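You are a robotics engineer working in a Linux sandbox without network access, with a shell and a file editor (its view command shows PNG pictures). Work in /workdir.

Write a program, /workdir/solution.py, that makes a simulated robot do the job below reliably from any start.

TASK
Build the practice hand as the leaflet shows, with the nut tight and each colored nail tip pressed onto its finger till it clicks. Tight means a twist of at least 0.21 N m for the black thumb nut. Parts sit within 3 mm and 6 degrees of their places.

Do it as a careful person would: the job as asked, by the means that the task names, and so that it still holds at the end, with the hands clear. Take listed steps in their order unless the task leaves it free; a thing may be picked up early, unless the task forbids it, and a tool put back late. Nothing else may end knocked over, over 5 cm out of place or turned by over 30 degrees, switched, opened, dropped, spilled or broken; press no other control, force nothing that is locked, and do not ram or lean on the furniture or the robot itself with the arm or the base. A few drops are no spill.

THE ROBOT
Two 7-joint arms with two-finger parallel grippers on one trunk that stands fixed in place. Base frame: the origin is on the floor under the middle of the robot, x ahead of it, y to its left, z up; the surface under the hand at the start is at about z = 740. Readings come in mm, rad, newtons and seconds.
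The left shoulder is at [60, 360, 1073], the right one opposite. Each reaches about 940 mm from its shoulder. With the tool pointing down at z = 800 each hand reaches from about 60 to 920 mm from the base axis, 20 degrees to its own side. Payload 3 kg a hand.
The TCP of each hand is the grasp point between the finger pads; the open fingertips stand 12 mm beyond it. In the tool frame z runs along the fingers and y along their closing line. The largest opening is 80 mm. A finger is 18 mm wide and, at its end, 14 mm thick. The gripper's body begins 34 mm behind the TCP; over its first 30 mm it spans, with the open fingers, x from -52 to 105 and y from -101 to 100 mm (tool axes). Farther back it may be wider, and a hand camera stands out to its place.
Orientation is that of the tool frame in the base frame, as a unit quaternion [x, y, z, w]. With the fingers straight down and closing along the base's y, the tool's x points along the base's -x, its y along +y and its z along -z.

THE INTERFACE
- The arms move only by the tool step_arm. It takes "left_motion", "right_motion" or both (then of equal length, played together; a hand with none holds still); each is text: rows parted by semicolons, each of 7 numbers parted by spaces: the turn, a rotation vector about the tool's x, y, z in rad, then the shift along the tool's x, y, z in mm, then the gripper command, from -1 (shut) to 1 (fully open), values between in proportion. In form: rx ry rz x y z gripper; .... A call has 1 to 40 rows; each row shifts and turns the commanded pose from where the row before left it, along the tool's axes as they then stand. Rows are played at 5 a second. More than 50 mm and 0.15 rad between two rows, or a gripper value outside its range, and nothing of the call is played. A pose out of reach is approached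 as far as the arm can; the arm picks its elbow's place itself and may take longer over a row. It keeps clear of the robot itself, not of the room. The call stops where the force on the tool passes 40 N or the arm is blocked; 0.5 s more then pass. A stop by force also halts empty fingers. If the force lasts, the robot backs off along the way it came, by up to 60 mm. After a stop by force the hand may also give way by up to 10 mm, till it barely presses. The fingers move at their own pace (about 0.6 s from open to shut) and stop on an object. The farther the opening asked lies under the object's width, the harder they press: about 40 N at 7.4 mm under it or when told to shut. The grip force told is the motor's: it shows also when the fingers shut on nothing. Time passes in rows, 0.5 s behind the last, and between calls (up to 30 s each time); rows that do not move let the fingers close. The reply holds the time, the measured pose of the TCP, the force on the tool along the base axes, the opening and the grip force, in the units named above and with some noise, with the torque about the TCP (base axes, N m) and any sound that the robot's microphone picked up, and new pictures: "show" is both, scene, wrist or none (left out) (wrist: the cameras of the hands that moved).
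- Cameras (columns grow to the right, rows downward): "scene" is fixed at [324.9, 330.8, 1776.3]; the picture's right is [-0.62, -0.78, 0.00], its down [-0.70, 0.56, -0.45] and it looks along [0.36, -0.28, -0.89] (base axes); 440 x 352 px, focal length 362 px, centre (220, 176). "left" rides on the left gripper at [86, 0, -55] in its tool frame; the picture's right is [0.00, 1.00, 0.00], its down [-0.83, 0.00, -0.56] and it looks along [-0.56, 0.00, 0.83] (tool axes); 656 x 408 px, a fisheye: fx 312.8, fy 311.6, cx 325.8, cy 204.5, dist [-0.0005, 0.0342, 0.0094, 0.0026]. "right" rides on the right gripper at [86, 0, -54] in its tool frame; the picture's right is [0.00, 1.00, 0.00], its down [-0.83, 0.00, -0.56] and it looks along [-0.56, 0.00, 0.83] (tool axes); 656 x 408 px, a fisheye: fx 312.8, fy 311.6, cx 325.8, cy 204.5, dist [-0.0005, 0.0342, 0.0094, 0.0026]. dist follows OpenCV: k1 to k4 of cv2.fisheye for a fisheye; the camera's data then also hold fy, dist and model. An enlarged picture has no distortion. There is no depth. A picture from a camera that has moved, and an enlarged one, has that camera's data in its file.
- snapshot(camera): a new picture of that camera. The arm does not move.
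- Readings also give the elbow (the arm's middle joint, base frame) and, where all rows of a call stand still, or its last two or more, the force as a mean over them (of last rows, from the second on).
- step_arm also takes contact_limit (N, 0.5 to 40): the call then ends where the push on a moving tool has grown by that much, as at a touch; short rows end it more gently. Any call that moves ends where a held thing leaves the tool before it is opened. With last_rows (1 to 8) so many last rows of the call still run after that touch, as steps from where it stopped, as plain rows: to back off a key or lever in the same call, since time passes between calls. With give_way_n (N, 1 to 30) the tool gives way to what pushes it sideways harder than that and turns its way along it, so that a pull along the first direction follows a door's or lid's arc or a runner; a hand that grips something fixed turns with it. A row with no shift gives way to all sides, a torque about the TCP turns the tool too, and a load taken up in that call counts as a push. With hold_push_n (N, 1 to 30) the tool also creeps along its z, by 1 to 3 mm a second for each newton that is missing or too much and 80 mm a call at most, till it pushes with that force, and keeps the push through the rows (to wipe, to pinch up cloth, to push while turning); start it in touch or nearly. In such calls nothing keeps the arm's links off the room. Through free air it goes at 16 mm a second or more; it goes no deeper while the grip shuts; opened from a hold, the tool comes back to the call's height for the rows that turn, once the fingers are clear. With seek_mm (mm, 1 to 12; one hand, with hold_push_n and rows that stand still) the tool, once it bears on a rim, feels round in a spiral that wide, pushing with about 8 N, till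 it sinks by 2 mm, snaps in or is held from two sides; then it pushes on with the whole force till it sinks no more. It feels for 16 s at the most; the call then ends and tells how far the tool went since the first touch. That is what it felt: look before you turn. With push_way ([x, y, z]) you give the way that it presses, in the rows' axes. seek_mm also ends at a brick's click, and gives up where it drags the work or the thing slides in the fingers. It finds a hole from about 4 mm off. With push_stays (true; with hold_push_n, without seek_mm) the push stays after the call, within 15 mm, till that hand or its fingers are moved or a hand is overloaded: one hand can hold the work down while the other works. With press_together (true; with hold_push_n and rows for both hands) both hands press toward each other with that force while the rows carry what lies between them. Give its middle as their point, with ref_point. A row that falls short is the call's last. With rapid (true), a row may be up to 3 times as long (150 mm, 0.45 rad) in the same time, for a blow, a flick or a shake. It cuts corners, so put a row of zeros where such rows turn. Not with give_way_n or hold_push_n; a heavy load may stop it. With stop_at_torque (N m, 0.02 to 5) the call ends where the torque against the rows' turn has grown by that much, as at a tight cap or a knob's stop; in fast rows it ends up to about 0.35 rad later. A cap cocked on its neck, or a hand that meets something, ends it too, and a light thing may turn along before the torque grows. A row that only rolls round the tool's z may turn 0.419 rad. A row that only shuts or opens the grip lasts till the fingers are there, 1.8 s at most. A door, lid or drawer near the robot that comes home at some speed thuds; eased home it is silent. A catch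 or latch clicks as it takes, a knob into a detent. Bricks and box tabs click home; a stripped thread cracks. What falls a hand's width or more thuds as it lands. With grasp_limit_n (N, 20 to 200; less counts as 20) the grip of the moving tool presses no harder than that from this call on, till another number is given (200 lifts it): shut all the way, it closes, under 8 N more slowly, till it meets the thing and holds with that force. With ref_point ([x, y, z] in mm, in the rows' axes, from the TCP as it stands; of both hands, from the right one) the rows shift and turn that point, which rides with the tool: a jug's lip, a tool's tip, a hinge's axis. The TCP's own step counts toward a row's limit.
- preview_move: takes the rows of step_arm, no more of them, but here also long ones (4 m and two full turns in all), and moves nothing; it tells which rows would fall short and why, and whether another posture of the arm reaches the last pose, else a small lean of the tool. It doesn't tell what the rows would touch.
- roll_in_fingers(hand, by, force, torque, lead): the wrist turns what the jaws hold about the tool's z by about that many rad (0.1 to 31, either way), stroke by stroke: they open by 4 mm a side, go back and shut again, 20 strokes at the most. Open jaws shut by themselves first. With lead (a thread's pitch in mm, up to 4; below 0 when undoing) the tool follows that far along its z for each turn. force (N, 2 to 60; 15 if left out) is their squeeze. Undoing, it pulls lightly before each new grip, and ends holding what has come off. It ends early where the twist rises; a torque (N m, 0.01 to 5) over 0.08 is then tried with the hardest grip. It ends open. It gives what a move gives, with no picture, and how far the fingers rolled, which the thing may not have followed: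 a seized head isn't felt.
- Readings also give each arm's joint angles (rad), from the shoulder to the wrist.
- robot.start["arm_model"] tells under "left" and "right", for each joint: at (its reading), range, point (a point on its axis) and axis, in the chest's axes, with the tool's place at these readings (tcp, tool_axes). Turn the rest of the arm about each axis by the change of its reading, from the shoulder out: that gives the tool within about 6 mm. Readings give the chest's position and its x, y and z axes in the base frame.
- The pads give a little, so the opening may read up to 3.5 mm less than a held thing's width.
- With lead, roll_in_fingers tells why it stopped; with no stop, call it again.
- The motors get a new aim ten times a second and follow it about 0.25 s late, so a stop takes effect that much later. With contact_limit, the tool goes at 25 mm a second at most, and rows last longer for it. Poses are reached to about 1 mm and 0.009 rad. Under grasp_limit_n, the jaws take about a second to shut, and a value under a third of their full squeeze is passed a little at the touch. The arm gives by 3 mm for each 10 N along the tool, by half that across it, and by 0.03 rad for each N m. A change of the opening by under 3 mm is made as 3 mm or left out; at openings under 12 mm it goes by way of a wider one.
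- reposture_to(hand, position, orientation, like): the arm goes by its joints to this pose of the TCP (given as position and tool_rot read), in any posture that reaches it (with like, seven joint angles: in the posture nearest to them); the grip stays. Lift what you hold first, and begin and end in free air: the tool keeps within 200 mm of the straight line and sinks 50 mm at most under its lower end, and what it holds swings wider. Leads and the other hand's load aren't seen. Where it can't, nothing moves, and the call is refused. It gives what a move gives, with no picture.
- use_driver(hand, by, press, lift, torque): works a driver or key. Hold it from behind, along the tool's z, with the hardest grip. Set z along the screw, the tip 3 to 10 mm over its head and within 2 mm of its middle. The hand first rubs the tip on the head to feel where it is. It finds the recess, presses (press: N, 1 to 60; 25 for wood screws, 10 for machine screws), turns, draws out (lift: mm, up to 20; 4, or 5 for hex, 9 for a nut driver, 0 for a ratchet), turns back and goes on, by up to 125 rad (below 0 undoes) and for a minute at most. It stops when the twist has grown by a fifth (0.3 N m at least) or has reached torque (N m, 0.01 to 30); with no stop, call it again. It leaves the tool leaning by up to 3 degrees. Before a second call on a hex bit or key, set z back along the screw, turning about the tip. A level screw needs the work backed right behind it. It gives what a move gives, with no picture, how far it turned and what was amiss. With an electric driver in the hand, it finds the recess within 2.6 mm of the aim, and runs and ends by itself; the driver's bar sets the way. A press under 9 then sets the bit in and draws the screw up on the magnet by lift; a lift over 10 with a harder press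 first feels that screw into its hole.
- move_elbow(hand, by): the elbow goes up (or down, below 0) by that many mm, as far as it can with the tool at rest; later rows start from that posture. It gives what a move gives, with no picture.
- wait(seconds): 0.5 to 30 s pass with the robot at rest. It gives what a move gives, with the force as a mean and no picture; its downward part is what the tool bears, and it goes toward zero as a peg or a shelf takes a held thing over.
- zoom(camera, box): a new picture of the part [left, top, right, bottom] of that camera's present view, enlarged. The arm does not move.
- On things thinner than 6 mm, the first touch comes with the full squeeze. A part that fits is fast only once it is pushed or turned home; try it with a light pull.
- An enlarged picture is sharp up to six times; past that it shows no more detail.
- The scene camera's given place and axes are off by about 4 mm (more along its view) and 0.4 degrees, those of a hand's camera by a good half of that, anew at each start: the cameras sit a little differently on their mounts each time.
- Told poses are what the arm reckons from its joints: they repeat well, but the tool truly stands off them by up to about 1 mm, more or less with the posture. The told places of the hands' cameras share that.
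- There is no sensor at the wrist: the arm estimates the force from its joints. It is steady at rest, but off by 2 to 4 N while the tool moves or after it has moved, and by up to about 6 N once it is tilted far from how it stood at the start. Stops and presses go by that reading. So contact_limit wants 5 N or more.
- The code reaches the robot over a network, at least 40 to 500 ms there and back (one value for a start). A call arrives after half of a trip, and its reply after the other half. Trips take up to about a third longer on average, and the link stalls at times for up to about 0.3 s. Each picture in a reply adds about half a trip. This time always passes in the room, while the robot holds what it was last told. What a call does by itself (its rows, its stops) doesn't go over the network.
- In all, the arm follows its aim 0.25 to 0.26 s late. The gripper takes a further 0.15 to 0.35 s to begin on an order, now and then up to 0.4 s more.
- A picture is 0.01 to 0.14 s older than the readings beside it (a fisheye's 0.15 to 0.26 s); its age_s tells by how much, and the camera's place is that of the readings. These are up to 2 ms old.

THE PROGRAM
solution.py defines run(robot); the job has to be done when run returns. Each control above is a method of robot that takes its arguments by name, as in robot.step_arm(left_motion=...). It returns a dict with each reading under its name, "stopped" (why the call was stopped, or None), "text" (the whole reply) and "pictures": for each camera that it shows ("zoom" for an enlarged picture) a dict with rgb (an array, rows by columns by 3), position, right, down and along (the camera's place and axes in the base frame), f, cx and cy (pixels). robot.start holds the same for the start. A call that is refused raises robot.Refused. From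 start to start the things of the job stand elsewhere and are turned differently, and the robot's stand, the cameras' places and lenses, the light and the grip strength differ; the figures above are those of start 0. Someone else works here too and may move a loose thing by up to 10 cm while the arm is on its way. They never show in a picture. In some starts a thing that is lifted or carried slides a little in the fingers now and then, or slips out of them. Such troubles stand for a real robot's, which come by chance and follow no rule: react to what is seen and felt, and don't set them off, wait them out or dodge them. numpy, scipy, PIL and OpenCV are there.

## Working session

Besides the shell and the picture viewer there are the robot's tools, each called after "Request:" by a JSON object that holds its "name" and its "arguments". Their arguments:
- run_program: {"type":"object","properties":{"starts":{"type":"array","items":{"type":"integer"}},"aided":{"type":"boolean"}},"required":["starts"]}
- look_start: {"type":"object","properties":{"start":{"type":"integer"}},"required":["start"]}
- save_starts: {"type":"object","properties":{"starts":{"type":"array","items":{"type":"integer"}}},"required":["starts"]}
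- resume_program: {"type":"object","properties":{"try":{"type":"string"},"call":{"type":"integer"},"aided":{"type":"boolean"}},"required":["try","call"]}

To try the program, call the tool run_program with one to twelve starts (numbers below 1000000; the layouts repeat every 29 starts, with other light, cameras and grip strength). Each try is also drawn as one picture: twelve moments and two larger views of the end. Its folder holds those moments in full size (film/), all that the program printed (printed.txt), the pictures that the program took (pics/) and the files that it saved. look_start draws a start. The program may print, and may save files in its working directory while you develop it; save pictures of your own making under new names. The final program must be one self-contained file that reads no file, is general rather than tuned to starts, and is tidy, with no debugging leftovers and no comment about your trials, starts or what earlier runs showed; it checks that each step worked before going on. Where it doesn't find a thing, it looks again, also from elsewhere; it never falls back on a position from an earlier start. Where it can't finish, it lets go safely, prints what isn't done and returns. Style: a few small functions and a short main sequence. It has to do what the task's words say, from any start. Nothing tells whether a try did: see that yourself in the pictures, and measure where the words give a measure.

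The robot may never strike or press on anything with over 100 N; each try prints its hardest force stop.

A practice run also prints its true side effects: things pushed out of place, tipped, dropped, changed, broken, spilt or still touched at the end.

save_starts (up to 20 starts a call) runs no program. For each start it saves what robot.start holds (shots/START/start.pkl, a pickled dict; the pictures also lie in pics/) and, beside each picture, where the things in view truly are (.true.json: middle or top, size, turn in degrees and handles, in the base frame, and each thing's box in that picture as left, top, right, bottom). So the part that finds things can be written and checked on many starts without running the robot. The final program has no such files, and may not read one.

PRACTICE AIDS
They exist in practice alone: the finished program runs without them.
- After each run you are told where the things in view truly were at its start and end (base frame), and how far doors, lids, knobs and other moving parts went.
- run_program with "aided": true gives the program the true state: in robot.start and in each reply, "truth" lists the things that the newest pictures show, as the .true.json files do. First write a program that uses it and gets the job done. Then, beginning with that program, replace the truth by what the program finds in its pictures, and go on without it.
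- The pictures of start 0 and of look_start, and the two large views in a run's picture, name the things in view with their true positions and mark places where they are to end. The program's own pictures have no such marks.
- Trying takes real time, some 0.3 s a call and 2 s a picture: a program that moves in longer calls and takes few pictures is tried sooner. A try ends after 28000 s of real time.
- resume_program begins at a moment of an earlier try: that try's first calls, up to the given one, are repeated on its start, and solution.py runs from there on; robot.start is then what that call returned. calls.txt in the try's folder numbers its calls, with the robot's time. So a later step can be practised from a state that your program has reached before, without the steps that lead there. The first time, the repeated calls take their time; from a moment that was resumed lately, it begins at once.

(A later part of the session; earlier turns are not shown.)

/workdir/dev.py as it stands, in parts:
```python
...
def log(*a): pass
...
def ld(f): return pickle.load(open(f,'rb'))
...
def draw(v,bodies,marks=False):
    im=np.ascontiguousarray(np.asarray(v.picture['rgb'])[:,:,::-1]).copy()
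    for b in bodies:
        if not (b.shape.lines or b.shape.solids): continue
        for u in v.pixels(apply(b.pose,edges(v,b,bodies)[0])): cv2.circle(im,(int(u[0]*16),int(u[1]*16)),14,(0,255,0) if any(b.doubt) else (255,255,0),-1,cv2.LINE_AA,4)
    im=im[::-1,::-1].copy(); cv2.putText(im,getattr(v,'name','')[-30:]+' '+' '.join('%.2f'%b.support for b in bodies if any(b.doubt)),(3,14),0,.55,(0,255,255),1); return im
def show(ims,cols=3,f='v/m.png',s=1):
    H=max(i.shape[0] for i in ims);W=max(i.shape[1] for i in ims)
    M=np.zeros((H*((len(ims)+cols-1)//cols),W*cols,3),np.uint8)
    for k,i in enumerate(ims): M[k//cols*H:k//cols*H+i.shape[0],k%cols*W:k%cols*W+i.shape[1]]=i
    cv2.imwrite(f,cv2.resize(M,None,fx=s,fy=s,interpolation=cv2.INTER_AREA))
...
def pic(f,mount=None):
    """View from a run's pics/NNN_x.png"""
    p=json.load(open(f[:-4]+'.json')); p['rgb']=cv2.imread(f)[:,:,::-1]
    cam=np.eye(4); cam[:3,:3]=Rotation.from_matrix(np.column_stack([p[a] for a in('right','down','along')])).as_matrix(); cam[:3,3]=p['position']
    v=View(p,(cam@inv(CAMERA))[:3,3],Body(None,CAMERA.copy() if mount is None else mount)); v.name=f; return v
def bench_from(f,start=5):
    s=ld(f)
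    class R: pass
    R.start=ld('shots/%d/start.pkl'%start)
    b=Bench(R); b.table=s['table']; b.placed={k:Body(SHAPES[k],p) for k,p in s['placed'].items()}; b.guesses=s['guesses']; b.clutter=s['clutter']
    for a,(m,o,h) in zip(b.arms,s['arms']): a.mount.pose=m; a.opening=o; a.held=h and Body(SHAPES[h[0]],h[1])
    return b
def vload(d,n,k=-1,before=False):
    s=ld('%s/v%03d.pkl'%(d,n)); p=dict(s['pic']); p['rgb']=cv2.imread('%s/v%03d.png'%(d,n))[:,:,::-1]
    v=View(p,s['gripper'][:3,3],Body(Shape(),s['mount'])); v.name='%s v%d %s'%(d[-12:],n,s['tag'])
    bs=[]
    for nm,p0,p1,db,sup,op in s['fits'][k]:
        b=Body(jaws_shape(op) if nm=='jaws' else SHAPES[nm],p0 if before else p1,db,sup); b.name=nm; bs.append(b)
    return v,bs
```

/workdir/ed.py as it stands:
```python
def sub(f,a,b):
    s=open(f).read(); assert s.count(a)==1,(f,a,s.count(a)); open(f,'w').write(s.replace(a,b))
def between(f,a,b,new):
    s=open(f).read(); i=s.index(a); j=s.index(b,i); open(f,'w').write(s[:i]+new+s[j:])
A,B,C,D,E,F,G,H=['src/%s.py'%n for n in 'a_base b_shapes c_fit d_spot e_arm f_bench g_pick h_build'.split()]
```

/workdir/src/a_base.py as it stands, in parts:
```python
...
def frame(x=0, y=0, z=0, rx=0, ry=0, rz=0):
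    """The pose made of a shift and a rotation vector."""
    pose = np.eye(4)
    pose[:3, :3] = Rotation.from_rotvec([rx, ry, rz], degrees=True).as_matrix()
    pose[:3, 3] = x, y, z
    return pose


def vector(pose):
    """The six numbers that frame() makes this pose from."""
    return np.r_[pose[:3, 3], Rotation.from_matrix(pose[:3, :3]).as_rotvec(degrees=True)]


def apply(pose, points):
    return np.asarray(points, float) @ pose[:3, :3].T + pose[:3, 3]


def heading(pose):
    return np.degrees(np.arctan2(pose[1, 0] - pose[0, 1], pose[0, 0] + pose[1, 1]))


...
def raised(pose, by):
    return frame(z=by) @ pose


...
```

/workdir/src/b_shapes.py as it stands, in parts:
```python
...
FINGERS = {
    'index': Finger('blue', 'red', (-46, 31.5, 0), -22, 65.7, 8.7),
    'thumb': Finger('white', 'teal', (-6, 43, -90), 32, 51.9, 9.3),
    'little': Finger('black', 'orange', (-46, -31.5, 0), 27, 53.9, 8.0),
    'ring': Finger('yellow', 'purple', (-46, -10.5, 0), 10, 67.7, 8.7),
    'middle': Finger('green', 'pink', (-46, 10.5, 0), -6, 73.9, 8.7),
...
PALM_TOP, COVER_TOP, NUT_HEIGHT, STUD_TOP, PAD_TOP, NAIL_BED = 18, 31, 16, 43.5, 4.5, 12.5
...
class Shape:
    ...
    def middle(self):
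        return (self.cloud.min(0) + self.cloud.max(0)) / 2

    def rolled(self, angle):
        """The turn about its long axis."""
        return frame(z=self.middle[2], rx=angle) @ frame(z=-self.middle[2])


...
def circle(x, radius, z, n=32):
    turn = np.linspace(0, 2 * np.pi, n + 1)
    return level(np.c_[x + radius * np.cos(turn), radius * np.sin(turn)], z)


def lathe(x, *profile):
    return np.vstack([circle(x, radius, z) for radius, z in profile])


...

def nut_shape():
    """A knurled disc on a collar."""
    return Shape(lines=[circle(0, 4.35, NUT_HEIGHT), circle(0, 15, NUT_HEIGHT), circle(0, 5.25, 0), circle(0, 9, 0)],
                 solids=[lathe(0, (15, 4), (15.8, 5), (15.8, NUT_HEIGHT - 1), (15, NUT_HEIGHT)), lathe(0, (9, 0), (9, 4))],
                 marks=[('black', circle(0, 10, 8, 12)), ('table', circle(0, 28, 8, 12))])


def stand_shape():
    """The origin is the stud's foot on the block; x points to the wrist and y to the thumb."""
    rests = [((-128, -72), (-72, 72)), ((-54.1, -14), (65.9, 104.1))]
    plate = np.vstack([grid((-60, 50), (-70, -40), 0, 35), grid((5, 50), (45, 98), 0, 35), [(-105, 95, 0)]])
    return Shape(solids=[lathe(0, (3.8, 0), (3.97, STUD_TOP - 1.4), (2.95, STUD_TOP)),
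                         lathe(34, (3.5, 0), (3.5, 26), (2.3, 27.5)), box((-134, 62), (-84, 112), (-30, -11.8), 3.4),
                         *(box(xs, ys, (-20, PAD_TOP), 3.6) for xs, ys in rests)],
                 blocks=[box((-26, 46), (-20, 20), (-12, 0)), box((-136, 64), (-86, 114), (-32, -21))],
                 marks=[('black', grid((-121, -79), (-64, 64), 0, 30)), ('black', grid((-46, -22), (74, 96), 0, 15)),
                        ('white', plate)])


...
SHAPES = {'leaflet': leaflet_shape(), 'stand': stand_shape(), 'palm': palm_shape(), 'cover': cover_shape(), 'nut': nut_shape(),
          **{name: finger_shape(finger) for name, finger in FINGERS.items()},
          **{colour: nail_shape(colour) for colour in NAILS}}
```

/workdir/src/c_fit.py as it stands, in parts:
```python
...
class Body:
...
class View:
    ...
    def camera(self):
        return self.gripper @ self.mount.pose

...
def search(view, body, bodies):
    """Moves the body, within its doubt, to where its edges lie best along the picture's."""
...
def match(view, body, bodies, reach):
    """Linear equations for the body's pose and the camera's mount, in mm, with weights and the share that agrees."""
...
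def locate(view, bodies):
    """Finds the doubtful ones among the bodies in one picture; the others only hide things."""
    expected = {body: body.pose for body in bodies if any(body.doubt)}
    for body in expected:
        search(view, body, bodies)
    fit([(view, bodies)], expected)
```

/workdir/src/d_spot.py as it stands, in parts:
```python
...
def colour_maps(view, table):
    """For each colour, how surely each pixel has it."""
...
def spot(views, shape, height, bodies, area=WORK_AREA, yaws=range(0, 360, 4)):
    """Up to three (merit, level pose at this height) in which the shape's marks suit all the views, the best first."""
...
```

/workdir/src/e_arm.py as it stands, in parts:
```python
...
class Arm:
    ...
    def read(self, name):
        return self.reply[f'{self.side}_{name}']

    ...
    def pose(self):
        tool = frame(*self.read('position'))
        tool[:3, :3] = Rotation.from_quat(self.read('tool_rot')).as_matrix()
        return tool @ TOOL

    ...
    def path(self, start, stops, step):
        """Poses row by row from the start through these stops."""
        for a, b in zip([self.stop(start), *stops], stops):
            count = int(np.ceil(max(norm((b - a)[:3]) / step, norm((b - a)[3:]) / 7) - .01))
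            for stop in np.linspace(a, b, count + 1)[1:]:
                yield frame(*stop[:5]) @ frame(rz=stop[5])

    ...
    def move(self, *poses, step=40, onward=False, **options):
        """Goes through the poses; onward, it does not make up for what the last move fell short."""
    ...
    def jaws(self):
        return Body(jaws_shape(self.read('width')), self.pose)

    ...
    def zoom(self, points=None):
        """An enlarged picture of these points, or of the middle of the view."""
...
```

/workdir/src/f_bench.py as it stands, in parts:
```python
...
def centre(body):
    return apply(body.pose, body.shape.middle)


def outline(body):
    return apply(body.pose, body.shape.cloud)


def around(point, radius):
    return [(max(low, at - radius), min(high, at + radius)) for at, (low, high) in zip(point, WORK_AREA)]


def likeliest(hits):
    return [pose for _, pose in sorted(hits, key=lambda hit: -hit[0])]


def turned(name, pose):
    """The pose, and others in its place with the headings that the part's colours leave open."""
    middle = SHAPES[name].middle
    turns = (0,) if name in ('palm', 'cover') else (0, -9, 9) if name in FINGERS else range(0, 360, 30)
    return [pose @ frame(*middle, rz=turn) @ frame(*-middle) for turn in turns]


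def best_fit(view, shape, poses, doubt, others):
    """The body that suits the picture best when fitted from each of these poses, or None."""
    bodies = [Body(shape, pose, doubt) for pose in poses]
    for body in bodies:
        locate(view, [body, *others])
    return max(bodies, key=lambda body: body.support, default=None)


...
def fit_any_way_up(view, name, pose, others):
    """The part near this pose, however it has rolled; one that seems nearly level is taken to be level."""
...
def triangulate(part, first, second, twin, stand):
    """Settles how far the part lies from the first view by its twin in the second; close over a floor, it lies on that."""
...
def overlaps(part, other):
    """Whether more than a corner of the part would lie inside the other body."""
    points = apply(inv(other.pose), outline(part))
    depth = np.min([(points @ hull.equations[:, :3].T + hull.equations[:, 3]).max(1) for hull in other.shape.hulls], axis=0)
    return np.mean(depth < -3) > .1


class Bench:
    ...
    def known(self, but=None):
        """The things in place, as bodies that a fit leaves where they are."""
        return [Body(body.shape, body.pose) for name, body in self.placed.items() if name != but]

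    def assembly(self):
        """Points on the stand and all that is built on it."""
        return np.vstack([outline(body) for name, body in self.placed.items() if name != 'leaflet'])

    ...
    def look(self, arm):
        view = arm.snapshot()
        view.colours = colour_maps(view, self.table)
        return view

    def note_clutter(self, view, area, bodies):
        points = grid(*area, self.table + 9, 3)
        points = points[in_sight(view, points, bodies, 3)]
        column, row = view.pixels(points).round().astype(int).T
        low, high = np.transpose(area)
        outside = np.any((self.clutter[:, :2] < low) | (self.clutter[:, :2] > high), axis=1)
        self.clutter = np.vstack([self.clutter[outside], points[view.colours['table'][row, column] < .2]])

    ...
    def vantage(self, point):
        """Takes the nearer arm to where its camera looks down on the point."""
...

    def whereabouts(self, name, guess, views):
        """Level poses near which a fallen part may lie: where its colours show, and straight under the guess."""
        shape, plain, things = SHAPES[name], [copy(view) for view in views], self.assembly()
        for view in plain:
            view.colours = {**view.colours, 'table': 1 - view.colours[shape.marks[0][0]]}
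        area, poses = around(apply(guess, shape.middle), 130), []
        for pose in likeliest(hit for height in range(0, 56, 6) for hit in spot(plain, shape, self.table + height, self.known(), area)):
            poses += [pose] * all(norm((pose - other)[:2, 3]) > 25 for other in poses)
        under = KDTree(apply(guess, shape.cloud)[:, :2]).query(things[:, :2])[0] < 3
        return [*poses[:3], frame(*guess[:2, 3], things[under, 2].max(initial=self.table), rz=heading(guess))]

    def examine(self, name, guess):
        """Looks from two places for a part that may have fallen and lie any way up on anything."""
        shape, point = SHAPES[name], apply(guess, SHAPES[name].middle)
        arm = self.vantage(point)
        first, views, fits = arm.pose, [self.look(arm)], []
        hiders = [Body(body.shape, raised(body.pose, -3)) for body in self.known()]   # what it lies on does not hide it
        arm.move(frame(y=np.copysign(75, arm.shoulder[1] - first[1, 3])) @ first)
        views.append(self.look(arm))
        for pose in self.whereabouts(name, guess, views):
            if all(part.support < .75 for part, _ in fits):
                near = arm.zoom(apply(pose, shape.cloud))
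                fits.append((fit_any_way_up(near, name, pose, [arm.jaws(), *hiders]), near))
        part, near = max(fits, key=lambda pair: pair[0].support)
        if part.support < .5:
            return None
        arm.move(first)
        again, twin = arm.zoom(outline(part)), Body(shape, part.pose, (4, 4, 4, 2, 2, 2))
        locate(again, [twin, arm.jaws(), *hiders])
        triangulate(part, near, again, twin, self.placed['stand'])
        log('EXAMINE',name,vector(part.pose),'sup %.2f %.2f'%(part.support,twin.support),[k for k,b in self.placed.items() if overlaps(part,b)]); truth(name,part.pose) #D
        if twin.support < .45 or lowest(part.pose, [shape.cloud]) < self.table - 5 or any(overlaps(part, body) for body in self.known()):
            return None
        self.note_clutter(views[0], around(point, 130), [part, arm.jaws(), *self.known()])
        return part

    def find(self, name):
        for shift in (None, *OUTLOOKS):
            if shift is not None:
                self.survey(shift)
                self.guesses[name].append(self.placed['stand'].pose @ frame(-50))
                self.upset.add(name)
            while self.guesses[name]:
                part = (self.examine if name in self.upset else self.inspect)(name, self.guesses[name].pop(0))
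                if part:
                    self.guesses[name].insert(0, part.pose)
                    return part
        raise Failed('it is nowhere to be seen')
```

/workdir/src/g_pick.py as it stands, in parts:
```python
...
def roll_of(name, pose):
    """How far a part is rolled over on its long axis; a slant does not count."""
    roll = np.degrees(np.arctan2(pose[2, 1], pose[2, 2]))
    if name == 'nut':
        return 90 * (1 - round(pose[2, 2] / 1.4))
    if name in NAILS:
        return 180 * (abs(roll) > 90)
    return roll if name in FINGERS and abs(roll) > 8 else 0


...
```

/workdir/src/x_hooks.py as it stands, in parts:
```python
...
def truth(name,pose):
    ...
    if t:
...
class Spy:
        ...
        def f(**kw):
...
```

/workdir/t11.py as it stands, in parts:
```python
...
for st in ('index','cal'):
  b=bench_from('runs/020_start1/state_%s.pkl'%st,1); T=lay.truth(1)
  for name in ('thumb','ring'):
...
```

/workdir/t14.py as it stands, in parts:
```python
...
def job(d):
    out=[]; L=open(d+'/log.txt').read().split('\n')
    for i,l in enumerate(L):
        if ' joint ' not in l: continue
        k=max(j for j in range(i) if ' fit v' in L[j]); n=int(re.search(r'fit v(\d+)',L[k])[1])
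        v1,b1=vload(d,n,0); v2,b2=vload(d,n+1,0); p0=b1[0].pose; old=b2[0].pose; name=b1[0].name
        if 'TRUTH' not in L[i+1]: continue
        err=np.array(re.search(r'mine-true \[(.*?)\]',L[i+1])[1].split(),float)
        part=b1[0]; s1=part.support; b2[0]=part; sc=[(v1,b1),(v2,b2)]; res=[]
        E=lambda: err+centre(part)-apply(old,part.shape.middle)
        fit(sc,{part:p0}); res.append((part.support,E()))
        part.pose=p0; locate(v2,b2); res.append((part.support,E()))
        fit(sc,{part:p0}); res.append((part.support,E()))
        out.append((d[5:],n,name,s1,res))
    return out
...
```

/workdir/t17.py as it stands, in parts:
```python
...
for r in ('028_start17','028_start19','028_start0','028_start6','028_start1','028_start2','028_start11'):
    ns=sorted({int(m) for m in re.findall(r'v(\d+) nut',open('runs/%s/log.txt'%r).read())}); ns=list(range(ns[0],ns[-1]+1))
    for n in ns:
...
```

```bash
cd /workdir; python3 - <<'E'
from ed import *
sub(G,"return 90 * (1 - round(pose[2, 2] / 1.4))","return 90 * round(np.arctan2(norm(pose[2, :2]), pose[2, 2]) / (np.pi / 2))")
E
cat > t19.py <<'E'
from dev import *
import re
ims=[]
for st,name in ((2,'cover'),(3,'cover'),(9,'cover'),(10,'cover'),(19,'cover'),(8,'palm'),(9,'palm'),(0,'palm'),(0,'nut'),(9,'nut'),(12,'nut'),(10,'nut')):
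    d='runs/030_start%d'%st; L=open(d+'/log.txt').read(); i=L.index('INJECT '+name)
    g=frame(*map(float,re.search(r'\[(.*?)\]',L[i:]).group(1).split())); n=int(re.search(r'best v(\d+)',L[i:]).group(1))
    tr=re.search(r'TRUTH %s .*(tilt.*)'%name,L[i:]); 
    bench=bench_from(d+'/state_%s.pkl'%{'cover':'middle','palm':'cal','nut':'cover'}[name],st)
    v,bs=vload(d,n,0,True); hiders=[bs[1]]+[Body(b.shape,raised(b.pose,-3)) for b in bench.known()]
    things=bench.assembly(); shape=SHAPES[name]
    under = KDTree(apply(g, shape.cloud)[:, :2]).query(things[:, :2])[0] < 3
    seed=frame(*g[:2, 3], things[under, 2].max(initial=bench.table), rz=heading(g)) if name!='nut' else bs[0].pose
    t=time.time(); p=fit_any_way_up(v,name,seed,hiders)
    print(st,name,'seed',vector(seed),'fit',centre(p),'tilt %.0f'%np.degrees(np.arccos(p.pose[2,2].clip(-1,1))),'%.2f'%p.support,tr and tr.group(1),[k for k,b in bench.placed.items() if overlaps(p,b)],'%.1fs'%(time.time()-t))
    ims.append(draw(v,[p,*hiders]))
show(ims,4,s=.58)
E
python3 t19.py
```

```text
2 cover seed [676.15  45.89 785.2    0.     0.     8.37] fit [680.8   45.64 790.3 ] tilt 0 0.82 tilt 0 true [680.0, 46.0, 790.0] -83.0 [783.0, 796.0] [] 0.6s
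3 cover seed [587.56  71.31 805.9    0.     0.     7.8 ] fit [585.54  82.66 811.72] tilt 17 0.28 tilt 0 true [577.0, 75.0, 790.0] -80.0 [783.0, 796.0] [] 0.4s
9 cover seed [547.62  -2.43 783.6    0.     0.    16.44] fit [546.88  -4.76 789.05] tilt 29 0.23 tilt 7 true [545.0, 57.0, 752.0] -44.0 [738.0, 766.0] [] 0.3s
10 cover seed [589.76   4.26 785.37   0.     0.    48.67] fit [590.42   6.6  788.97] tilt 0 0.76 tilt 0 true [591.0, 6.0, 790.0] -44.0 [783.0, 796.0] [] 0.6s
19 cover seed [631.01  20.8  785.36   0.     0.    33.35] fit [632.78  22.06 789.32] tilt 3 0.87 tilt 3 true [632.0, 22.0, 789.0] -58.0 [780.0, 799.0] [] 0.6s
8 palm seed [631.7   -8.6  765.92   0.     0.     7.34] fit [635.09 -15.96 773.7 ] tilt 4 0.99 None [] 0.4s
9 palm seed [556.67 -17.48 766.81   0.     0.    41.69] fit [559.54 -16.07 774.36] tilt 0 0.99 tilt 0 true [559.0, -16.0, 775.0] -49.0 [766.0, 784.0] [] 0.5s
0 palm seed [627.19 203.17 766.89   0.     0.    11.59] fit [635.13 202.03 774.48] tilt 19 0.10 tilt 17 true [610.0, 236.0, 765.0] -106.0 [738.0, 793.0] [] 0.3s
0 nut seed [726.11 232.28 764.38   0.     0.   132.  ] fit [727.73 233.67 776.7 ] tilt 94 0.48 None [] 8.6s
9 nut seed [690.37  53.76 758.31   0.     0.    72.  ] fit [701.17  60.18 757.29] tilt 90 0.89 None [] 7.2s
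12 nut seed [774.1   30.74 758.08   0.     0.    48.  ] fit [783.44  32.87 757.84] tilt 0 0.59 tilt 180 true [787.0, 36.0, 758.0] -3.0 [750.0, 766.0] [] 7.5s
10 nut seed [622.03  75.95 769.84   0.     0.    32.  ] fit [628.18  70.51 777.1 ] tilt 88 0.51 tilt 0 true [639.0, 105.0, 748.0] -178.0 [740.0, 756.0] [] 6.2s
```

View /workdir/v/m.png

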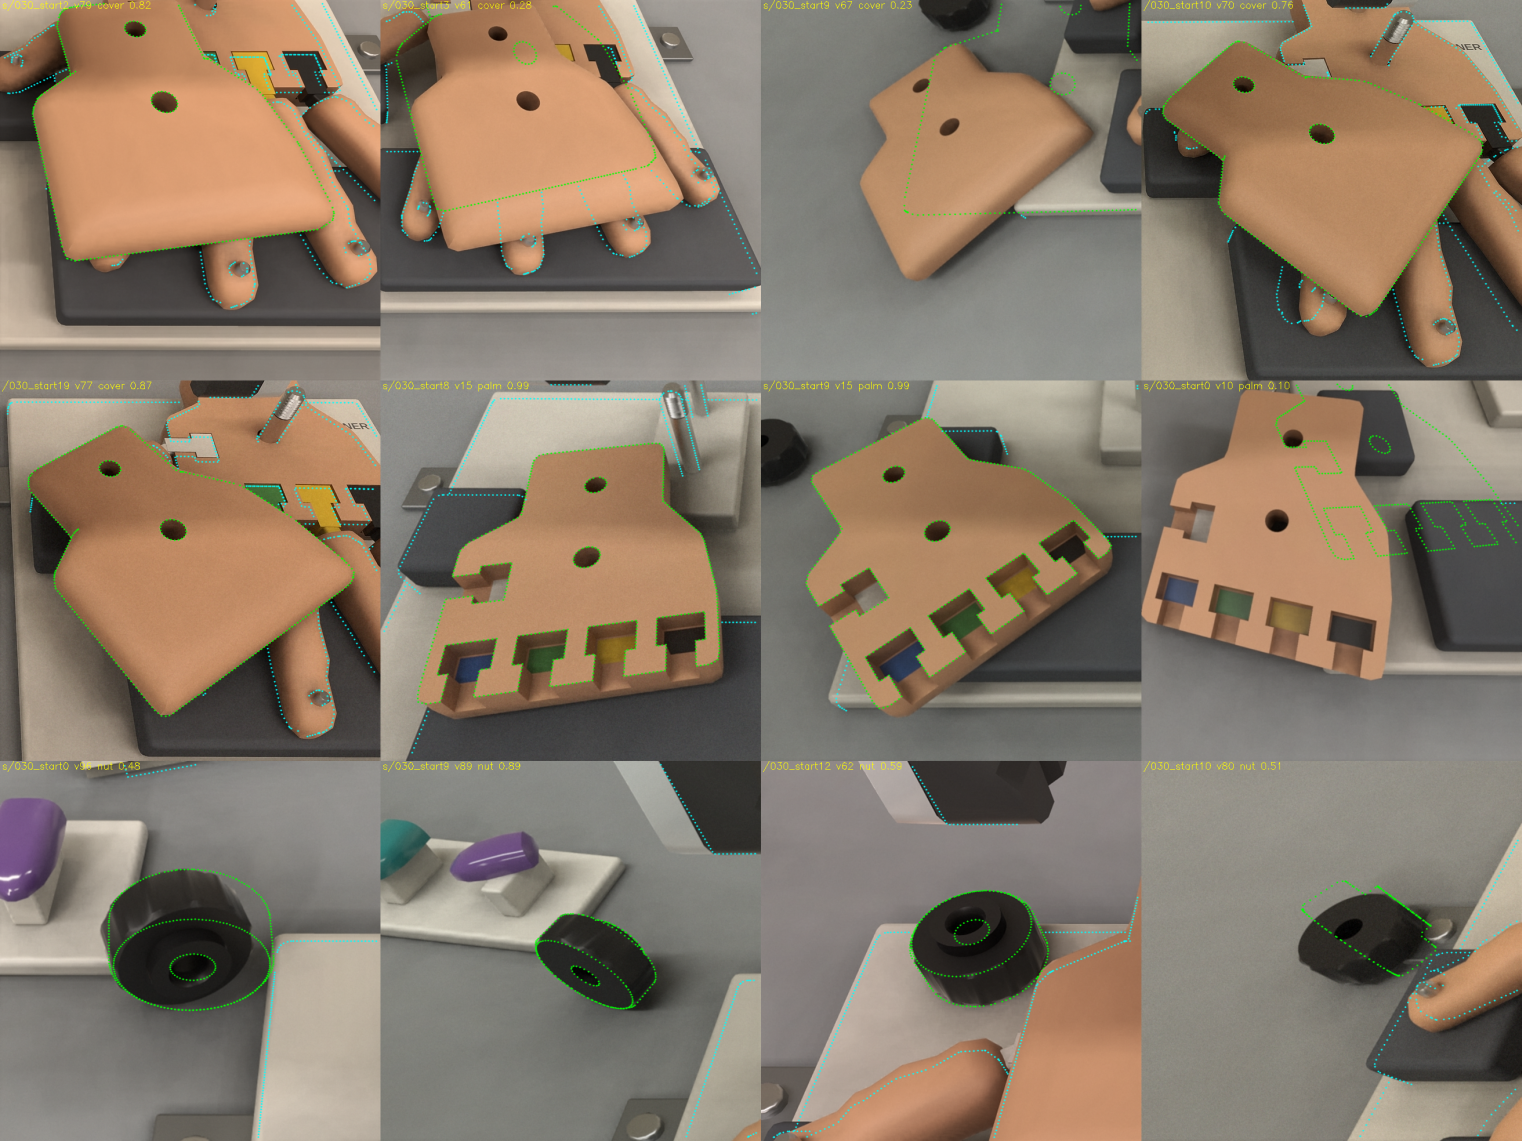

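```bash
cd /workdir; ls runs/030_start0/pics | grep png | sed -n '1,12p;120,135p' | tr '\n' ' '; grep -c "snapshot\|zoom" runs/030_start0/calls.txt; grep -n "snapshot\|zoom" runs/030_start0/calls.txt | head -12; cat runs/030_start0/pics/002*.json | head -30; tail -30 runs/030_start0/printed.txt
```

```text
000_left.png 000_right.png 000_scene.png 003_left.png 004_right.png 007_zoom.png 009_zoom.png 014_zoom.png 017_zoom.png 020_left.png 021_zoom.png 024_zoom.png 397_zoom.png 405_zoom.png 409_zoom.png 411_left.png 412_zoom.png 414_zoom.png 417_zoom.png 425_left.png 427_left.png 428_zoom.png 429_zoom.png 430_zoom.png 432_left.png 434_left.png 437_right.png 439_right.png 260
3:3 3.9 s snapshot
4:4 4.4 s snapshot
6:6 14.6 s zoom
8:8 19.5 s zoom
11:11 28.0 s zoom
13:13 32.9 s zoom
15:15 38.1 s snapshot
16:16 38.6 s zoom
18:18 44.4 s zoom
21:21 49.1 s zoom
27:27 63.9 s snapshot
29:29 65.6 s snapshot
palm: it slipped out of the jaws; looking for it again
index: it slipped out of the jaws; looking for it again
thumb: something is in the way of the jaws; looking for it again
little: it slipped out of the jaws; looking for it again
nut: it slipped out of the jaws; looking for it again
FAILED nut Failed('it is nowhere to be seen') @ run:1525 > insist:1389 > build_in:1360 > pick:1224 > find:906cat: 'runs/030_start0/pics/002*.json': No such file or directory
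```

```bash
cd /workdir; cat > t20.py <<'E'
from dev import *
import re
def cases(pref):
  for d in sorted(glob.glob('runs/'+pref+'_start*')):
    st=int(d.split('start')[1]); L=open(d+'/log.txt').read().split('\n')
    calls=[l.split() for l in open(d+'/calls.txt')]; calls=[(int(c[0]),c[3]) for c in calls if c and c[0].isdigit()]
    files=[f for f in sorted(glob.glob(d+'/pics/*.png')) if '/000_' not in f]
    pc=[c for c in calls if c[1] in('snapshot','zoom')]
    if len(pc)!=len(files): print('skip',d,len(pc),len(files)); continue
    fo={c[0]:f for c,f in zip(pc,files)}; state='cal'; vn=None; prev=None
    for i,l in enumerate(L):
        m=re.search(r'STATE (\w+)',l)
        if m: state=m.group(1)
        m=re.search(r' v(\d+) ',l)
        if m: vn=int(m.group(1))
        m=re.match(r'\[(\d+)\] EXAMINE (\w+) \[(.*?)\]',l)
        if m:
            c=int(m.group(1)); name=m.group(2); t=re.search(r'true \[(\d.*?)\]',L[i+1])
            if not t: continue
            snaps=[k for k,kind in pc if kind=='snapshot' and k<c][-2:]
            yield d,st,state,name,np.array(list(map(float,t.group(1).split(',')))),[fo[k] for k in snaps],vn,frame(*map(float,m.group(3).split()))
if __name__=='__main__':
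  for d,st,state,name,tc,fs,vn,pose in cases(sys.argv[1]):
    if not os.path.exists(d+'/state_%s.pkl'%state): continue
    if len(sys.argv)>2 and name not in sys.argv[2:]: continue
    bench=bench_from(d+'/state_%s.pkl'%state,st); mount=ld(d+'/v%03d.pkl'%vn)['mount']
    views=[pic(f,mount) for f in fs]; shape=SHAPES[name]
    for v in views:
        v.colours=colour_maps(v,bench.table); v.colours['table']=1-v.colours[shape.marks[0][0]]
    hits=[(h,)+hit for h in range(0,56,6) for hit in spot(views,shape,bench.table+h,bench.known(),around(tc,130))]
    near=[(h,m) for h,m,p in hits if norm(apply(p,shape.middle)[:2]-tc[:2])<35]
    best=max(hits,key=lambda x:x[1],default=None)
    prof={}
    for h,m in near: prof[h]=max(prof.get(h,0),m)
    print(d[5:],name,'true h %.0f'%(tc[2]-740-shape.middle[2]),'best',best and best[0],best and (apply(best[2],shape.middle)-tc).round(),' '.join('%.2f'%prof.get(h,0) for h in range(0,56,6)),flush=True)
E
(python3 t20.py 030 > s1.txt &  python3 t20.py 028 > s2.txt; wait); sort -k2,2 s1.txt s2.txt | awk '$2~/nut|cover|palm/ || $5>3 || ($7-$5)^2>50' | cut -c1-150; wc -l s1.txt s2.txt
```

```text
028_start1 palm true h 0 best 0 [-4.  1.  1.] 0.81 0.71 0.68 0.68 0.72 0.65 0.62 0.63 0.58 0.58
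028_start1 palm true h 0 best 0 [3. 1. 1.] 0.97 0.96 0.69 0.68 0.70 0.71 0.68 0.60 0.53 0.49
028_start6 palm true h 0 best 0 [-1.  1. -0.] 0.99 0.98 0.90 0.77 0.69 0.74 0.32 0.00 0.00 0.00
028_start6 palm true h 0 best 0 [-1. -1. -0.] 0.99 0.97 0.83 0.71 0.67 0.75 0.00 0.00 0.00 0.00
028_start1 purple true h 18 best 12 [ 7. -2. -5.] 0.97 1.00 1.00 0.98 0.78 0.56 0.34 0.00 0.00 0.00
028_start18 purple true h 18 best 18 [1. 2. 0.] 0.89 0.97 0.99 1.00 0.89 0.69 0.46 0.00 0.00 0.00
028_start18 red true h 18 best 18 [1. 2. 0.] 0.75 0.89 0.93 0.99 0.89 0.71 0.44 0.00 0.00 0.00
028_start18 teal true h 18 best 12 [ 7.  2. -6.] 0.88 0.96 0.99 0.97 0.85 0.64 0.38 0.00 0.00 0.00
028_start0 thumb true h 0 best 12 [-8. -0. 12.] 0.97 0.99 0.99 0.96 0.76 0.45 0.00 0.00 0.00 0.00
   0 s1.txt
  47 s2.txt
  47 totalTraceback (most recent call last):
  File "/workdir/t20.py", line 23, in <module>
    for d,st,state,name,tc,fs,vn,pose in cases(sys.argv[1]):
                                         ~~~~~^^^^^^^^^^^^^
  File "/workdir/t20.py", line 21, in cases
    yield d,st,state,name,np.array(list(map(float,t.group(1).split(',')))),[fo[k] for k in snaps],vn,frame(*map(float,m.group(3).split()))
                                   ~~~~^^^^^^^^^^^^^^^^^^^^^^^^^^^^^^^^^^
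ValueError: could not convert string to float: '0.15 1.68 0.82'
```

```bash
cd /workdir; sed -i "s/r'true \\\\\[(\\\\d.\*?)\\\\\]'/r' true \\\\[(\\\\d.*?)\\\\]'/" t20.py; grep -n "t=re.search" t20.py; (python3 t20.py 030 nut cover palm index thumb little ring middle > s1.txt &  python3 t20.py 030 red teal orange purple pink > s2.txt; wait); sort -k2,2 s1.txt s2.txt | awk '$2~/nut|cover/ || $5>3 || ($7-$5)^2>50' | cut -c1-150; wc -l s1.txt s2.txt
```

```text
18:            c=int(m.group(1)); name=m.group(2); t=re.search(r' true \[(\d.*?)\]',L[i+1])
030_start10 cover true h 44 best 30 [  1.  -1. -14.] 0.00 0.46 0.51 0.61 0.66 0.72 0.71 0.70 0.68 0.63
030_start14 cover true h -0 best 0 [-7.  4.  2.] 1.00 1.00 0.99 0.92 0.72 0.64 0.54 0.47 0.00 0.00
030_start19 cover true h 42 best 30 [ 11.  -0. -12.] 0.00 0.46 0.57 0.72 0.84 0.93 0.92 0.83 0.73 0.71
030_start2 cover true h -0 best 0 [-10.  -5.   1.] 0.99 0.99 0.98 0.95 0.72 0.63 0.38 0.32 0.34 0.00
030_start2 cover true h -0 best 0 [-11.  -4.   1.] 0.99 0.97 0.91 0.85 0.68 0.33 0.54 0.50 0.40 0.31
030_start2 cover true h 22 best 36 [-15. -27.  15.] 0.00 0.38 0.45 0.47 0.52 0.59 0.90 0.00 0.00 0.35
030_start2 cover true h 22 best 36 [-17.   1.  15.] 0.00 0.00 0.00 0.00 0.00 0.00 0.91 0.85 0.64 0.00
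030_start2 cover true h 22 best 36 [-41.   3.  15.] 0.00 0.49 0.00 0.00 0.00 0.00 0.00 0.00 0.00 0.00
030_start2 cover true h 22 best 36 [-41.   5.  15.] 0.00 0.49 0.00 0.00 0.00 0.00 0.00 0.00 0.00 0.00
030_start2 cover true h 22 best 36 [-41.   5.  15.] 0.00 0.49 0.00 0.00 0.00 0.00 0.00 0.00 0.00 0.00
030_start2 cover true h 22 best 36 [-41.   5.  15.] 0.00 0.49 0.00 0.00 0.00 0.00 0.00 0.00 0.00 0.00
030_start2 cover true h 22 best 36 [-41.   5.  15.] 0.00 0.49 0.00 0.00 0.00 0.00 0.00 0.00 0.00 0.00
030_start2 cover true h 22 best 36 [-43.   5.  15.] 0.00 0.49 0.00 0.00 0.00 0.00 0.00 0.00 0.00 0.00
030_start2 cover true h 22 best 36 [-43.   5.  15.] 0.00 0.49 0.00 0.00 0.00 0.00 0.00 0.00 0.00 0.00
030_start2 cover true h 44 best 36 [ 73. -39.  -7.] 0.00 0.00 0.40 0.00 0.40 0.00 0.00 0.40 0.00 0.00
030_start3 cover true h 44 best 36 [-15. -11.  -7.] 0.00 0.51 0.54 0.59 0.77 0.84 0.87 0.80 0.75 0.70
030_start9 cover true h -0 best 0 [-9. -3.  1.] 0.99 0.99 0.99 0.96 0.74 0.32 0.34 0.35 0.00 0.00
030_start9 cover true h 6 best 0 [ 1.  0. -5.] 1.00 0.99 0.99 0.99 0.89 0.75 0.00 0.00 0.40 0.35
030_start9 cover true h 6 best 12 [-11.  -1.   6.] 0.99 0.99 0.99 0.96 0.90 0.82 0.72 0.00 0.33 0.38
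030_start9 cover true h 6 best 12 [-11.  -3.   6.] 0.99 0.99 0.99 0.93 0.86 0.81 0.71 0.00 0.35 0.36
030_start0 index true h 40 best 42 [-10.   3.   2.] 0.00 0.00 0.00 0.00 0.00 0.47 0.45 0.51 0.46 0.32
030_start7 index true h 0 best 12 [-6. -1. 12.] 0.99 0.99 0.99 0.89 0.61 0.00 0.00 0.00 0.00 0.00
030_start7 index true h 19 best 24 [-3.  0.  5.] 0.00 0.43 0.60 0.74 0.81 0.71 0.59 0.43 0.00 0.00
030_start0 little true h 0 best 12 [-5. -4. 12.] 0.99 0.99 0.99 0.97 0.80 0.37 0.00 0.00 0.00 0.00
030_start10 middle true h 30 best 30 [ 2.  5. -0.] 0.00 0.00 0.41 0.49 0.68 0.71 0.69 0.60 0.44 0.00
030_start2 middle true h 11 best 18 [0. 1. 7.] 0.77 0.92 0.96 0.98 0.89 0.72 0.42 0.00 0.00 0.00
030_start4 middle true h 0 best 12 [-7. -1. 12.] 1.00 1.00 1.00 0.97 0.66 0.00 0.00 0.00 0.00 0.00
030_start4 middle true h 26 best 30 [-3.  2.  4.] 0.00 0.00 0.00 0.95 0.98 0.99 0.80 0.64 0.30 0.00
030_start10 nut true h 0 best 24 [-9.  8. 24.] 0.91 0.91 0.86 0.90 0.91 0.89 0.81 0.74 0.64 0.52
030_start12 nut true h 10 best 12 [5. 2. 2.] 0.93 0.93 0.94 0.93 0.92 0.90 0.77 0.67 0.63 0.00
030_start12 nut true h 10 best 24 [-10.  -5.  14.] 0.84 0.95 0.96 0.96 0.96 0.96 0.90 0.77 0.00 0.00
030_start14 nut true h 0 best 12 [-5.  4. 13.] 1.00 1.00 1.00 1.00 0.99 0.91 0.72 0.58 0.00 0.00
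030_start14 nut true h 0 best 18 [-5. -2. 19.] 1.00 1.00 1.00 1.00 1.00 0.92 0.65 0.54 0.36 0.00
030_start14 nut true h 0 best 24 [-12.  -5.  25.] 0.99 0.99 0.99 0.99 0.99 0.86 0.65 0.54 0.32 0.00
030_start19 orange true h 32 best 42 [-3. -2. 10.] 0.00 0.00 0.00 0.00 0.90 0.90 0.91 0.91 0.78 0.51
030_start4 orange true h 26 best 30 [-3.  2.  4.] 0.00 0.00 0.00 0.00 0.84 0.86 0.80 0.64 0.41 0.00
030_start7 orange true h 26 best 30 [1. 2. 4.] 0.00 0.00 0.00 0.39 0.92 0.92 0.87 0.64 0.42 0.00
030_start0 palm true h 16 best 24 [ 19. -14.   8.] 0.60 0.60 0.59 0.67 0.71 0.70 0.65 0.66 0.63 0.00
030_start9 palm true h 26 best 30 [-1. -3.  4.] 0.49 0.51 0.54 0.90 0.97 0.98 0.94 0.83 0.65 0.63
030_start19 ring true h 30 best 30 [2. 2. 0.] 0.00 0.40 0.52 0.67 0.75 0.91 0.89 0.75 0.56 0.00
030_start3 ring true h 26 best 24 [-2. -0. -2.] 0.00 0.00 0.00 0.96 0.99 0.98 0.96 0.81 0.45 0.00
030_start6 teal true h 38 best 36 [-1. -1. -2.] 0.00 0.00 0.00 0.00 0.61 0.85 0.99 0.99 0.92 0.69
030_start6 teal true h 38 best 36 [-1. -3. -2.] 0.00 0.00 0.00 0.46 0.68 0.84 1.00 0.99 0.87 0.63
030_start19 thumb true h 4 best 36 [  -0. -133.   32.] 0.57 0.62 0.62 0.62 0.58 0.54 0.50 0.46 0.00 0.00
030_start2 thumb true h 13 best 30 [  58. -123.   17.] 0.32 0.43 0.42 0.48 0.50 0.00 0.00 0.00 0.00 0.00
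030_start2 thumb true h 3 best 12 [-5.  1.  9.] 0.89 0.90 0.95 0.77 0.55 0.50 0.00 0.00 0.00 0.00
030_start2 thumb true h 3 best 12 [-6.  1.  9.] 0.75 0.77 0.78 0.55 0.37 0.00 0.00 0.00 0.00 0.00
   68 s1.txt
   39 s2.txt
  107 total
```

```bash
cd /workdir; cat > t21.py <<'E'
from dev import *
body=lathe(0, (15, 4), (15.8, 5), (15.8, 15), (15, 16)); col=lathe(0,(9,0),(9,4)); top=[circle(0, 4.35, 16), circle(0, 15, 16)]
var={'a':Shape(lines=top+[circle(0,5.25,0),circle(0,9,0)],solids=[body,col]),
 'b':Shape(lines=top+[circle(0,5.25,0),circle(0,9,0),circle(0,9,3.9)],solids=[body],blocks=[col]),
 'c':Shape(lines=top+[circle(0,5.25,0),circle(0,9,0),circle(0,9,3.9),circle(0,15,4)],solids=[body],blocks=[col])}
C=[('030_start12',62,(787,36,758),'down'),('030_start12',65,(787,36,758),'down'),('030_start12',68,(792,52,758),'down'),('030_start12',71,(792,52,758),'down'),
('030_start0',96,(743,240,756),'rim'),('030_start9',89,(703,61,756),'rim'),('030_start9',92,(703,61,756),'rim'),('030_start10',80,(639,105,748),'up'),('028_start17',60,(819,414,748),'up'),('028_start0',63,(627,461.4,748),'up'),('028_start6',66,(747.7,438,748),'up')]
k=sys.argv[1]; s=SHAPES['nut']=var[k]
for r,n,c,w in C:
    v,bs=vload('runs/'+r,n); hid=[Body(b.shape,raised(b.pose,-3*(b.name!='jaws'))) for b in bs if b.name!='nut']
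    sight=np.array(c)-v.camera[:3,3]; c0=c+sight/sight[2]*(748-c[2])+(1.5,-1,0); pose=frame(*c0,rz=10)@frame(z=-8)
    fits=[best_fit(v,s,[st@s.rolled(roll) for st in turned('nut',pose)],(2.5,2.5,2.5,10,6,4),hid) for roll in (0,90,180)]
    fits=[best_fit(v,s,[p.pose],(1,1,2.5,8,3,2),hid) for p in fits]
    print(k,r,n,w,' '.join('%.2f(%3.0f)'%(p.support,np.degrees(np.arccos(p.pose[2,2].clip(-1,1)))) for p in fits),centre(max(fits,key=lambda p:p.support))-c,flush=True)
E
(python3 t21.py a > s1.txt; python3 t21.py c >>s1.txt ) & python3 t21.py b > s2.txt; wait; cat s1.txt s2.txt
```

```text
a 030_start12 62 down 0.65(  8) 0.66( 77) 0.58(179) [ 5.74  3.3  -9.25]
a 030_start12 65 down 0.63(  6) 0.65( 85) 0.60(178) [  7.37   1.37 -10.36]
a 030_start12 68 down 0.69(  6) 0.65( 94) 0.65(178) [  6.98  -2.33 -11.59]
a 030_start12 71 down 0.63(  4) 0.69( 97) 0.66(178) [  6.56   1.11 -11.57]
a 030_start0 96 rim 0.62(  5) 0.85( 90) 0.50(175) [ 3.55  3.21 -0.34]
a 030_start9 89 rim 0.25(  3) 0.89( 90) 0.30(138) [-0.08  0.87 -0.44]
a 030_start9 92 rim 0.58( 16) 0.75( 89) 0.37(166) [ 0.83 -1.31 -1.18]
a 030_start10 80 up 0.80(  0) 0.44( 79) 0.44(179) [-0.01  0.08 -0.88]
a 028_start17 60 up 0.76(  1) 0.53( 59) 0.42(174) [-0.86 -0.22  1.45]
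a 028_start0 63 up 0.73(  1) 0.45( 56) 0.39(175) [-0.88  0.01  1.23]
a 028_start6 66 up 0.79(  1) 0.54( 58) 0.43(174) [-0.73  0.03  1.25]
c 030_start12 62 down 0.67(  8) 0.62(103) 0.70(179) [ 2.22  0.86 -2.04]
c 030_start12 65 down 0.63(  6) 0.62( 95) 0.65(178) [ 5.33  0.82 -4.91]
c 030_start12 68 down 0.66(  5) 0.67( 83) 0.73(178) [ 3.18 -0.56 -3.61]
c 030_start12 71 down 0.67(  2) 0.66( 79) 0.70(178) [ 3.99  0.79 -5.16]
c 030_start0 96 rim 0.66(  5) 0.85( 90) 0.49(175) [3.24 3.11 0.04]
c 030_start9 89 rim 0.25( 28) 0.88( 90) 0.18(178) [ 0.02  0.96 -0.53]
c 030_start9 92 rim 0.58( 17) 0.82( 90) 0.36(163) [-0.1  -0.72 -0.12]
c 030_start10 80 up 0.73(  0) 0.47( 88) 0.53(180) [ 0.18  0.43 -1.16]
c 028_start17 60 up 0.75(  1) 0.51( 58) 0.47(178) [-0.8  -0.23  1.37]
c 028_start0 63 up 0.73(  1) 0.53( 68) 0.48(180) [-0.9   0.02  1.27]
c 028_start6 66 up 0.76(  1) 0.55( 59) 0.46(178) [-0.73  0.03  1.23]
b 030_start12 62 down 0.65(  8) 0.56( 77) 0.75(179) [ 4.33  2.23 -4.17]
b 030_start12 65 down 0.63(  6) 0.59(104) 0.66(178) [ 6.25  1.06 -5.81]
b 030_start12 68 down 0.69(  5) 0.63( 94) 0.77(178) [ 3.97 -0.93 -4.67]
b 030_start12 71 down 0.67(  2) 0.61( 97) 0.76(178) [ 4.11  0.78 -5.32]
b 030_start0 96 rim 0.62(  5) 0.84( 90) 0.51(175) [ 3.49  3.19 -0.27]
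b 030_start9 89 rim 0.19(  3) 0.90( 90) 0.22(144) [ 0.1   1.04 -0.62]
b 030_start9 92 rim 0.57( 16) 0.76( 89) 0.39(163) [ 0.79 -1.31 -1.13]
b 030_start10 80 up 0.76(  0) 0.36( 70) 0.37(171) [ 0.07  0.24 -1.01]
b 028_start17 60 up 0.78(  1) 0.54( 59) 0.46(174) [-0.83 -0.23  1.41]
b 028_start0 63 up 0.74(  1) 0.47( 56) 0.40(174) [-0.84  0.02  1.15]
b 028_start6 66 up 0.80(  1) 0.55( 56) 0.44(174) [-0.76  0.02  1.28]
```

```bash
cd /workdir; cat > e1.py <<'E'
from ed import *
between(B,'def nut_shape','def stand_shape','''def nut_shape():
    """A knurled disc on a collar."""
    circles = (4.35, NUT_HEIGHT), (15, NUT_HEIGHT), (9, 3.9), (9, 0), (5.25, 0)
    return Shape(lines=[circle(0, radius, z) for radius, z in circles], blocks=[lathe(0, (9, 0), (9, 4))],
                 solids=[lathe(0, (15, 4), (15.8, 5), (15.8, NUT_HEIGHT - 1), (15, NUT_HEIGHT))],
                 marks=[('black', circle(0, 10, 8, 12)), ('table', circle(0, 28, 8, 12))])


''')
between(F,'def turned','def best_fit','''def variants(name, pose):
    """The pose, and others near it that the part's colours leave open."""
    if name in ('palm', 'cover'):
        return [pose @ frame(x, y) for x, y in product((0, -10, 10), repeat=2)]
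    middle, turns = SHAPES[name].middle, (0, -9, 9) if name in FINGERS else range(0, 360, 30)
    return [pose @ frame(*middle, rz=turn) @ frame(*-middle) for turn in turns]


''')
s=open(F).read().replace('turned(name','variants(name'); open(F,'w').write(s)
between(F,'    def whereabouts','    def find','''    def whereabouts(self, name, guess, views):
        """Level poses near which a fallen part may lie: where its colours show, the lower the likelier, and under the guess."""
        shape, plain, things = SHAPES[name], [copy(view) for view in views], self.assembly()
        for view in plain:
            view.colours = {**view.colours, 'table': 1 - view.colours[shape.marks[0][0]]}
        area, poses = around(apply(guess, shape.middle), 130), []
        for pose in likeliest((merit - height / 300, pose) for height in range(0, 56, 6)
                              for merit, pose in spot(plain, shape, self.table + height, self.known(), area)):
            if all(norm((pose - other)[:2, 3]) > 25 for other in poses):
                poses.append(pose)
        under = KDTree(apply(guess, shape.cloud)[:, :2]).query(things[:, :2])[0] < 3
        floor = things[under & (things[:, 2] < self.placed['stand'].pose[2, 3] + COVER_TOP + 1), 2].max(initial=self.table)
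        return [*poses[:3], frame(*guess[:2, 3], floor, rz=heading(guess))]

    def examine(self, name, guess):
        """Looks from two places for a part that may have fallen and lie any way up on anything."""
        shape, point = SHAPES[name], apply(guess, SHAPES[name].middle)
        arm = self.vantage(point)
        first, views, fits = arm.pose, [self.look(arm)], []
        hiders = [Body(body.shape, raised(body.pose, -3)) for body in self.known()]   # what it lies on does not hide it
        arm.move(frame(y=np.copysign(75, arm.shoulder[1] - first[1, 3])) @ first)
        views.append(self.look(arm))
        for pose in self.whereabouts(name, guess, views):
            if all(part.support < .75 for part, _ in fits):
                near = arm.zoom(apply(pose, shape.cloud))
                fits.append((fit_any_way_up(near, name, pose, [arm.jaws(), *hiders]), near))
        arm.move(first)
        for part, near in sorted((pair for pair in fits if pair[0].support > .55), key=lambda pair: -pair[0].support):
            again, twin = arm.zoom(outline(part)), Body(shape, part.pose, (4, 4, 4, 2, 2, 2))
            locate(again, [twin, arm.jaws(), *hiders])
            triangulate(part, near, again, twin, self.placed['stand'])
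            log('EXAMINE',name,vector(part.pose),'sup %.2f %.2f'%(part.support,twin.support),[k for k,b in self.placed.items() if overlaps(part,b)]); truth(name,part.pose) #D
            if twin.support > .5 and outline(part)[:, 2].min() > self.table - 1 and not any(overlaps(part, body) for body in self.known()):
                self.note_clutter(views[0], around(point, 130), [part, arm.jaws(), *self.known()])
                return part
        return None

''')
E
python3 e1.py; sed -i "s/things\[under, 2\].max(initial=bench.table)/things[under\&(things[:,2]<794), 2].max(initial=bench.table)/; s/,(0,'nut'),(9,'nut'),(12,'nut'),(10,'nut')//" t19.py; python3 t19.py; sed -i 's/turned(/variants(/' t21.py
```

```text
2 cover seed [676.15  45.89 785.2    0.     0.     8.37] fit [680.8   45.64 790.3 ] tilt 0 0.82 tilt 0 true [680.0, 46.0, 790.0] -83.0 [783.0, 796.0] [] 3.1s
3 cover seed [587.56  71.31 793.28   0.     0.     7.8 ] fit [573.09  76.94 799.71] tilt 12 0.52 tilt 0 true [577.0, 75.0, 790.0] -80.0 [783.0, 796.0] [] 2.7s
9 cover seed [547.62  -2.43 783.6    0.     0.    16.44] fit [563.92   0.22 788.78] tilt 49 0.36 tilt 7 true [545.0, 57.0, 752.0] -44.0 [738.0, 766.0] [] 2.0s
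10 cover seed [589.76   4.26 785.37   0.     0.    48.67] fit [590.43   6.6  788.97] tilt 0 0.76 tilt 0 true [591.0, 6.0, 790.0] -44.0 [783.0, 796.0] [] 2.2s
19 cover seed [631.01  20.8  785.36   0.     0.    33.35] fit [632.78  22.06 789.32] tilt 3 0.87 tilt 3 true [632.0, 22.0, 789.0] -58.0 [780.0, 799.0] [] 2.3s
8 palm seed [631.7   -8.6  765.92   0.     0.     7.34] fit [635.08 -15.97 773.71] tilt 4 0.99 None [] 1.7s
9 palm seed [556.67 -17.48 766.81   0.     0.    41.69] fit [559.54 -16.07 774.36] tilt 0 0.99 tilt 0 true [559.0, -16.0, 775.0] -49.0 [766.0, 784.0] [] 1.7s
0 palm seed [627.19 203.17 766.89   0.     0.    11.59] fit [634.31 198.64 770.09] tilt 16 0.13 tilt 17 true [610.0, 236.0, 765.0] -106.0 [738.0, 793.0] ['stand'] 1.4s
```

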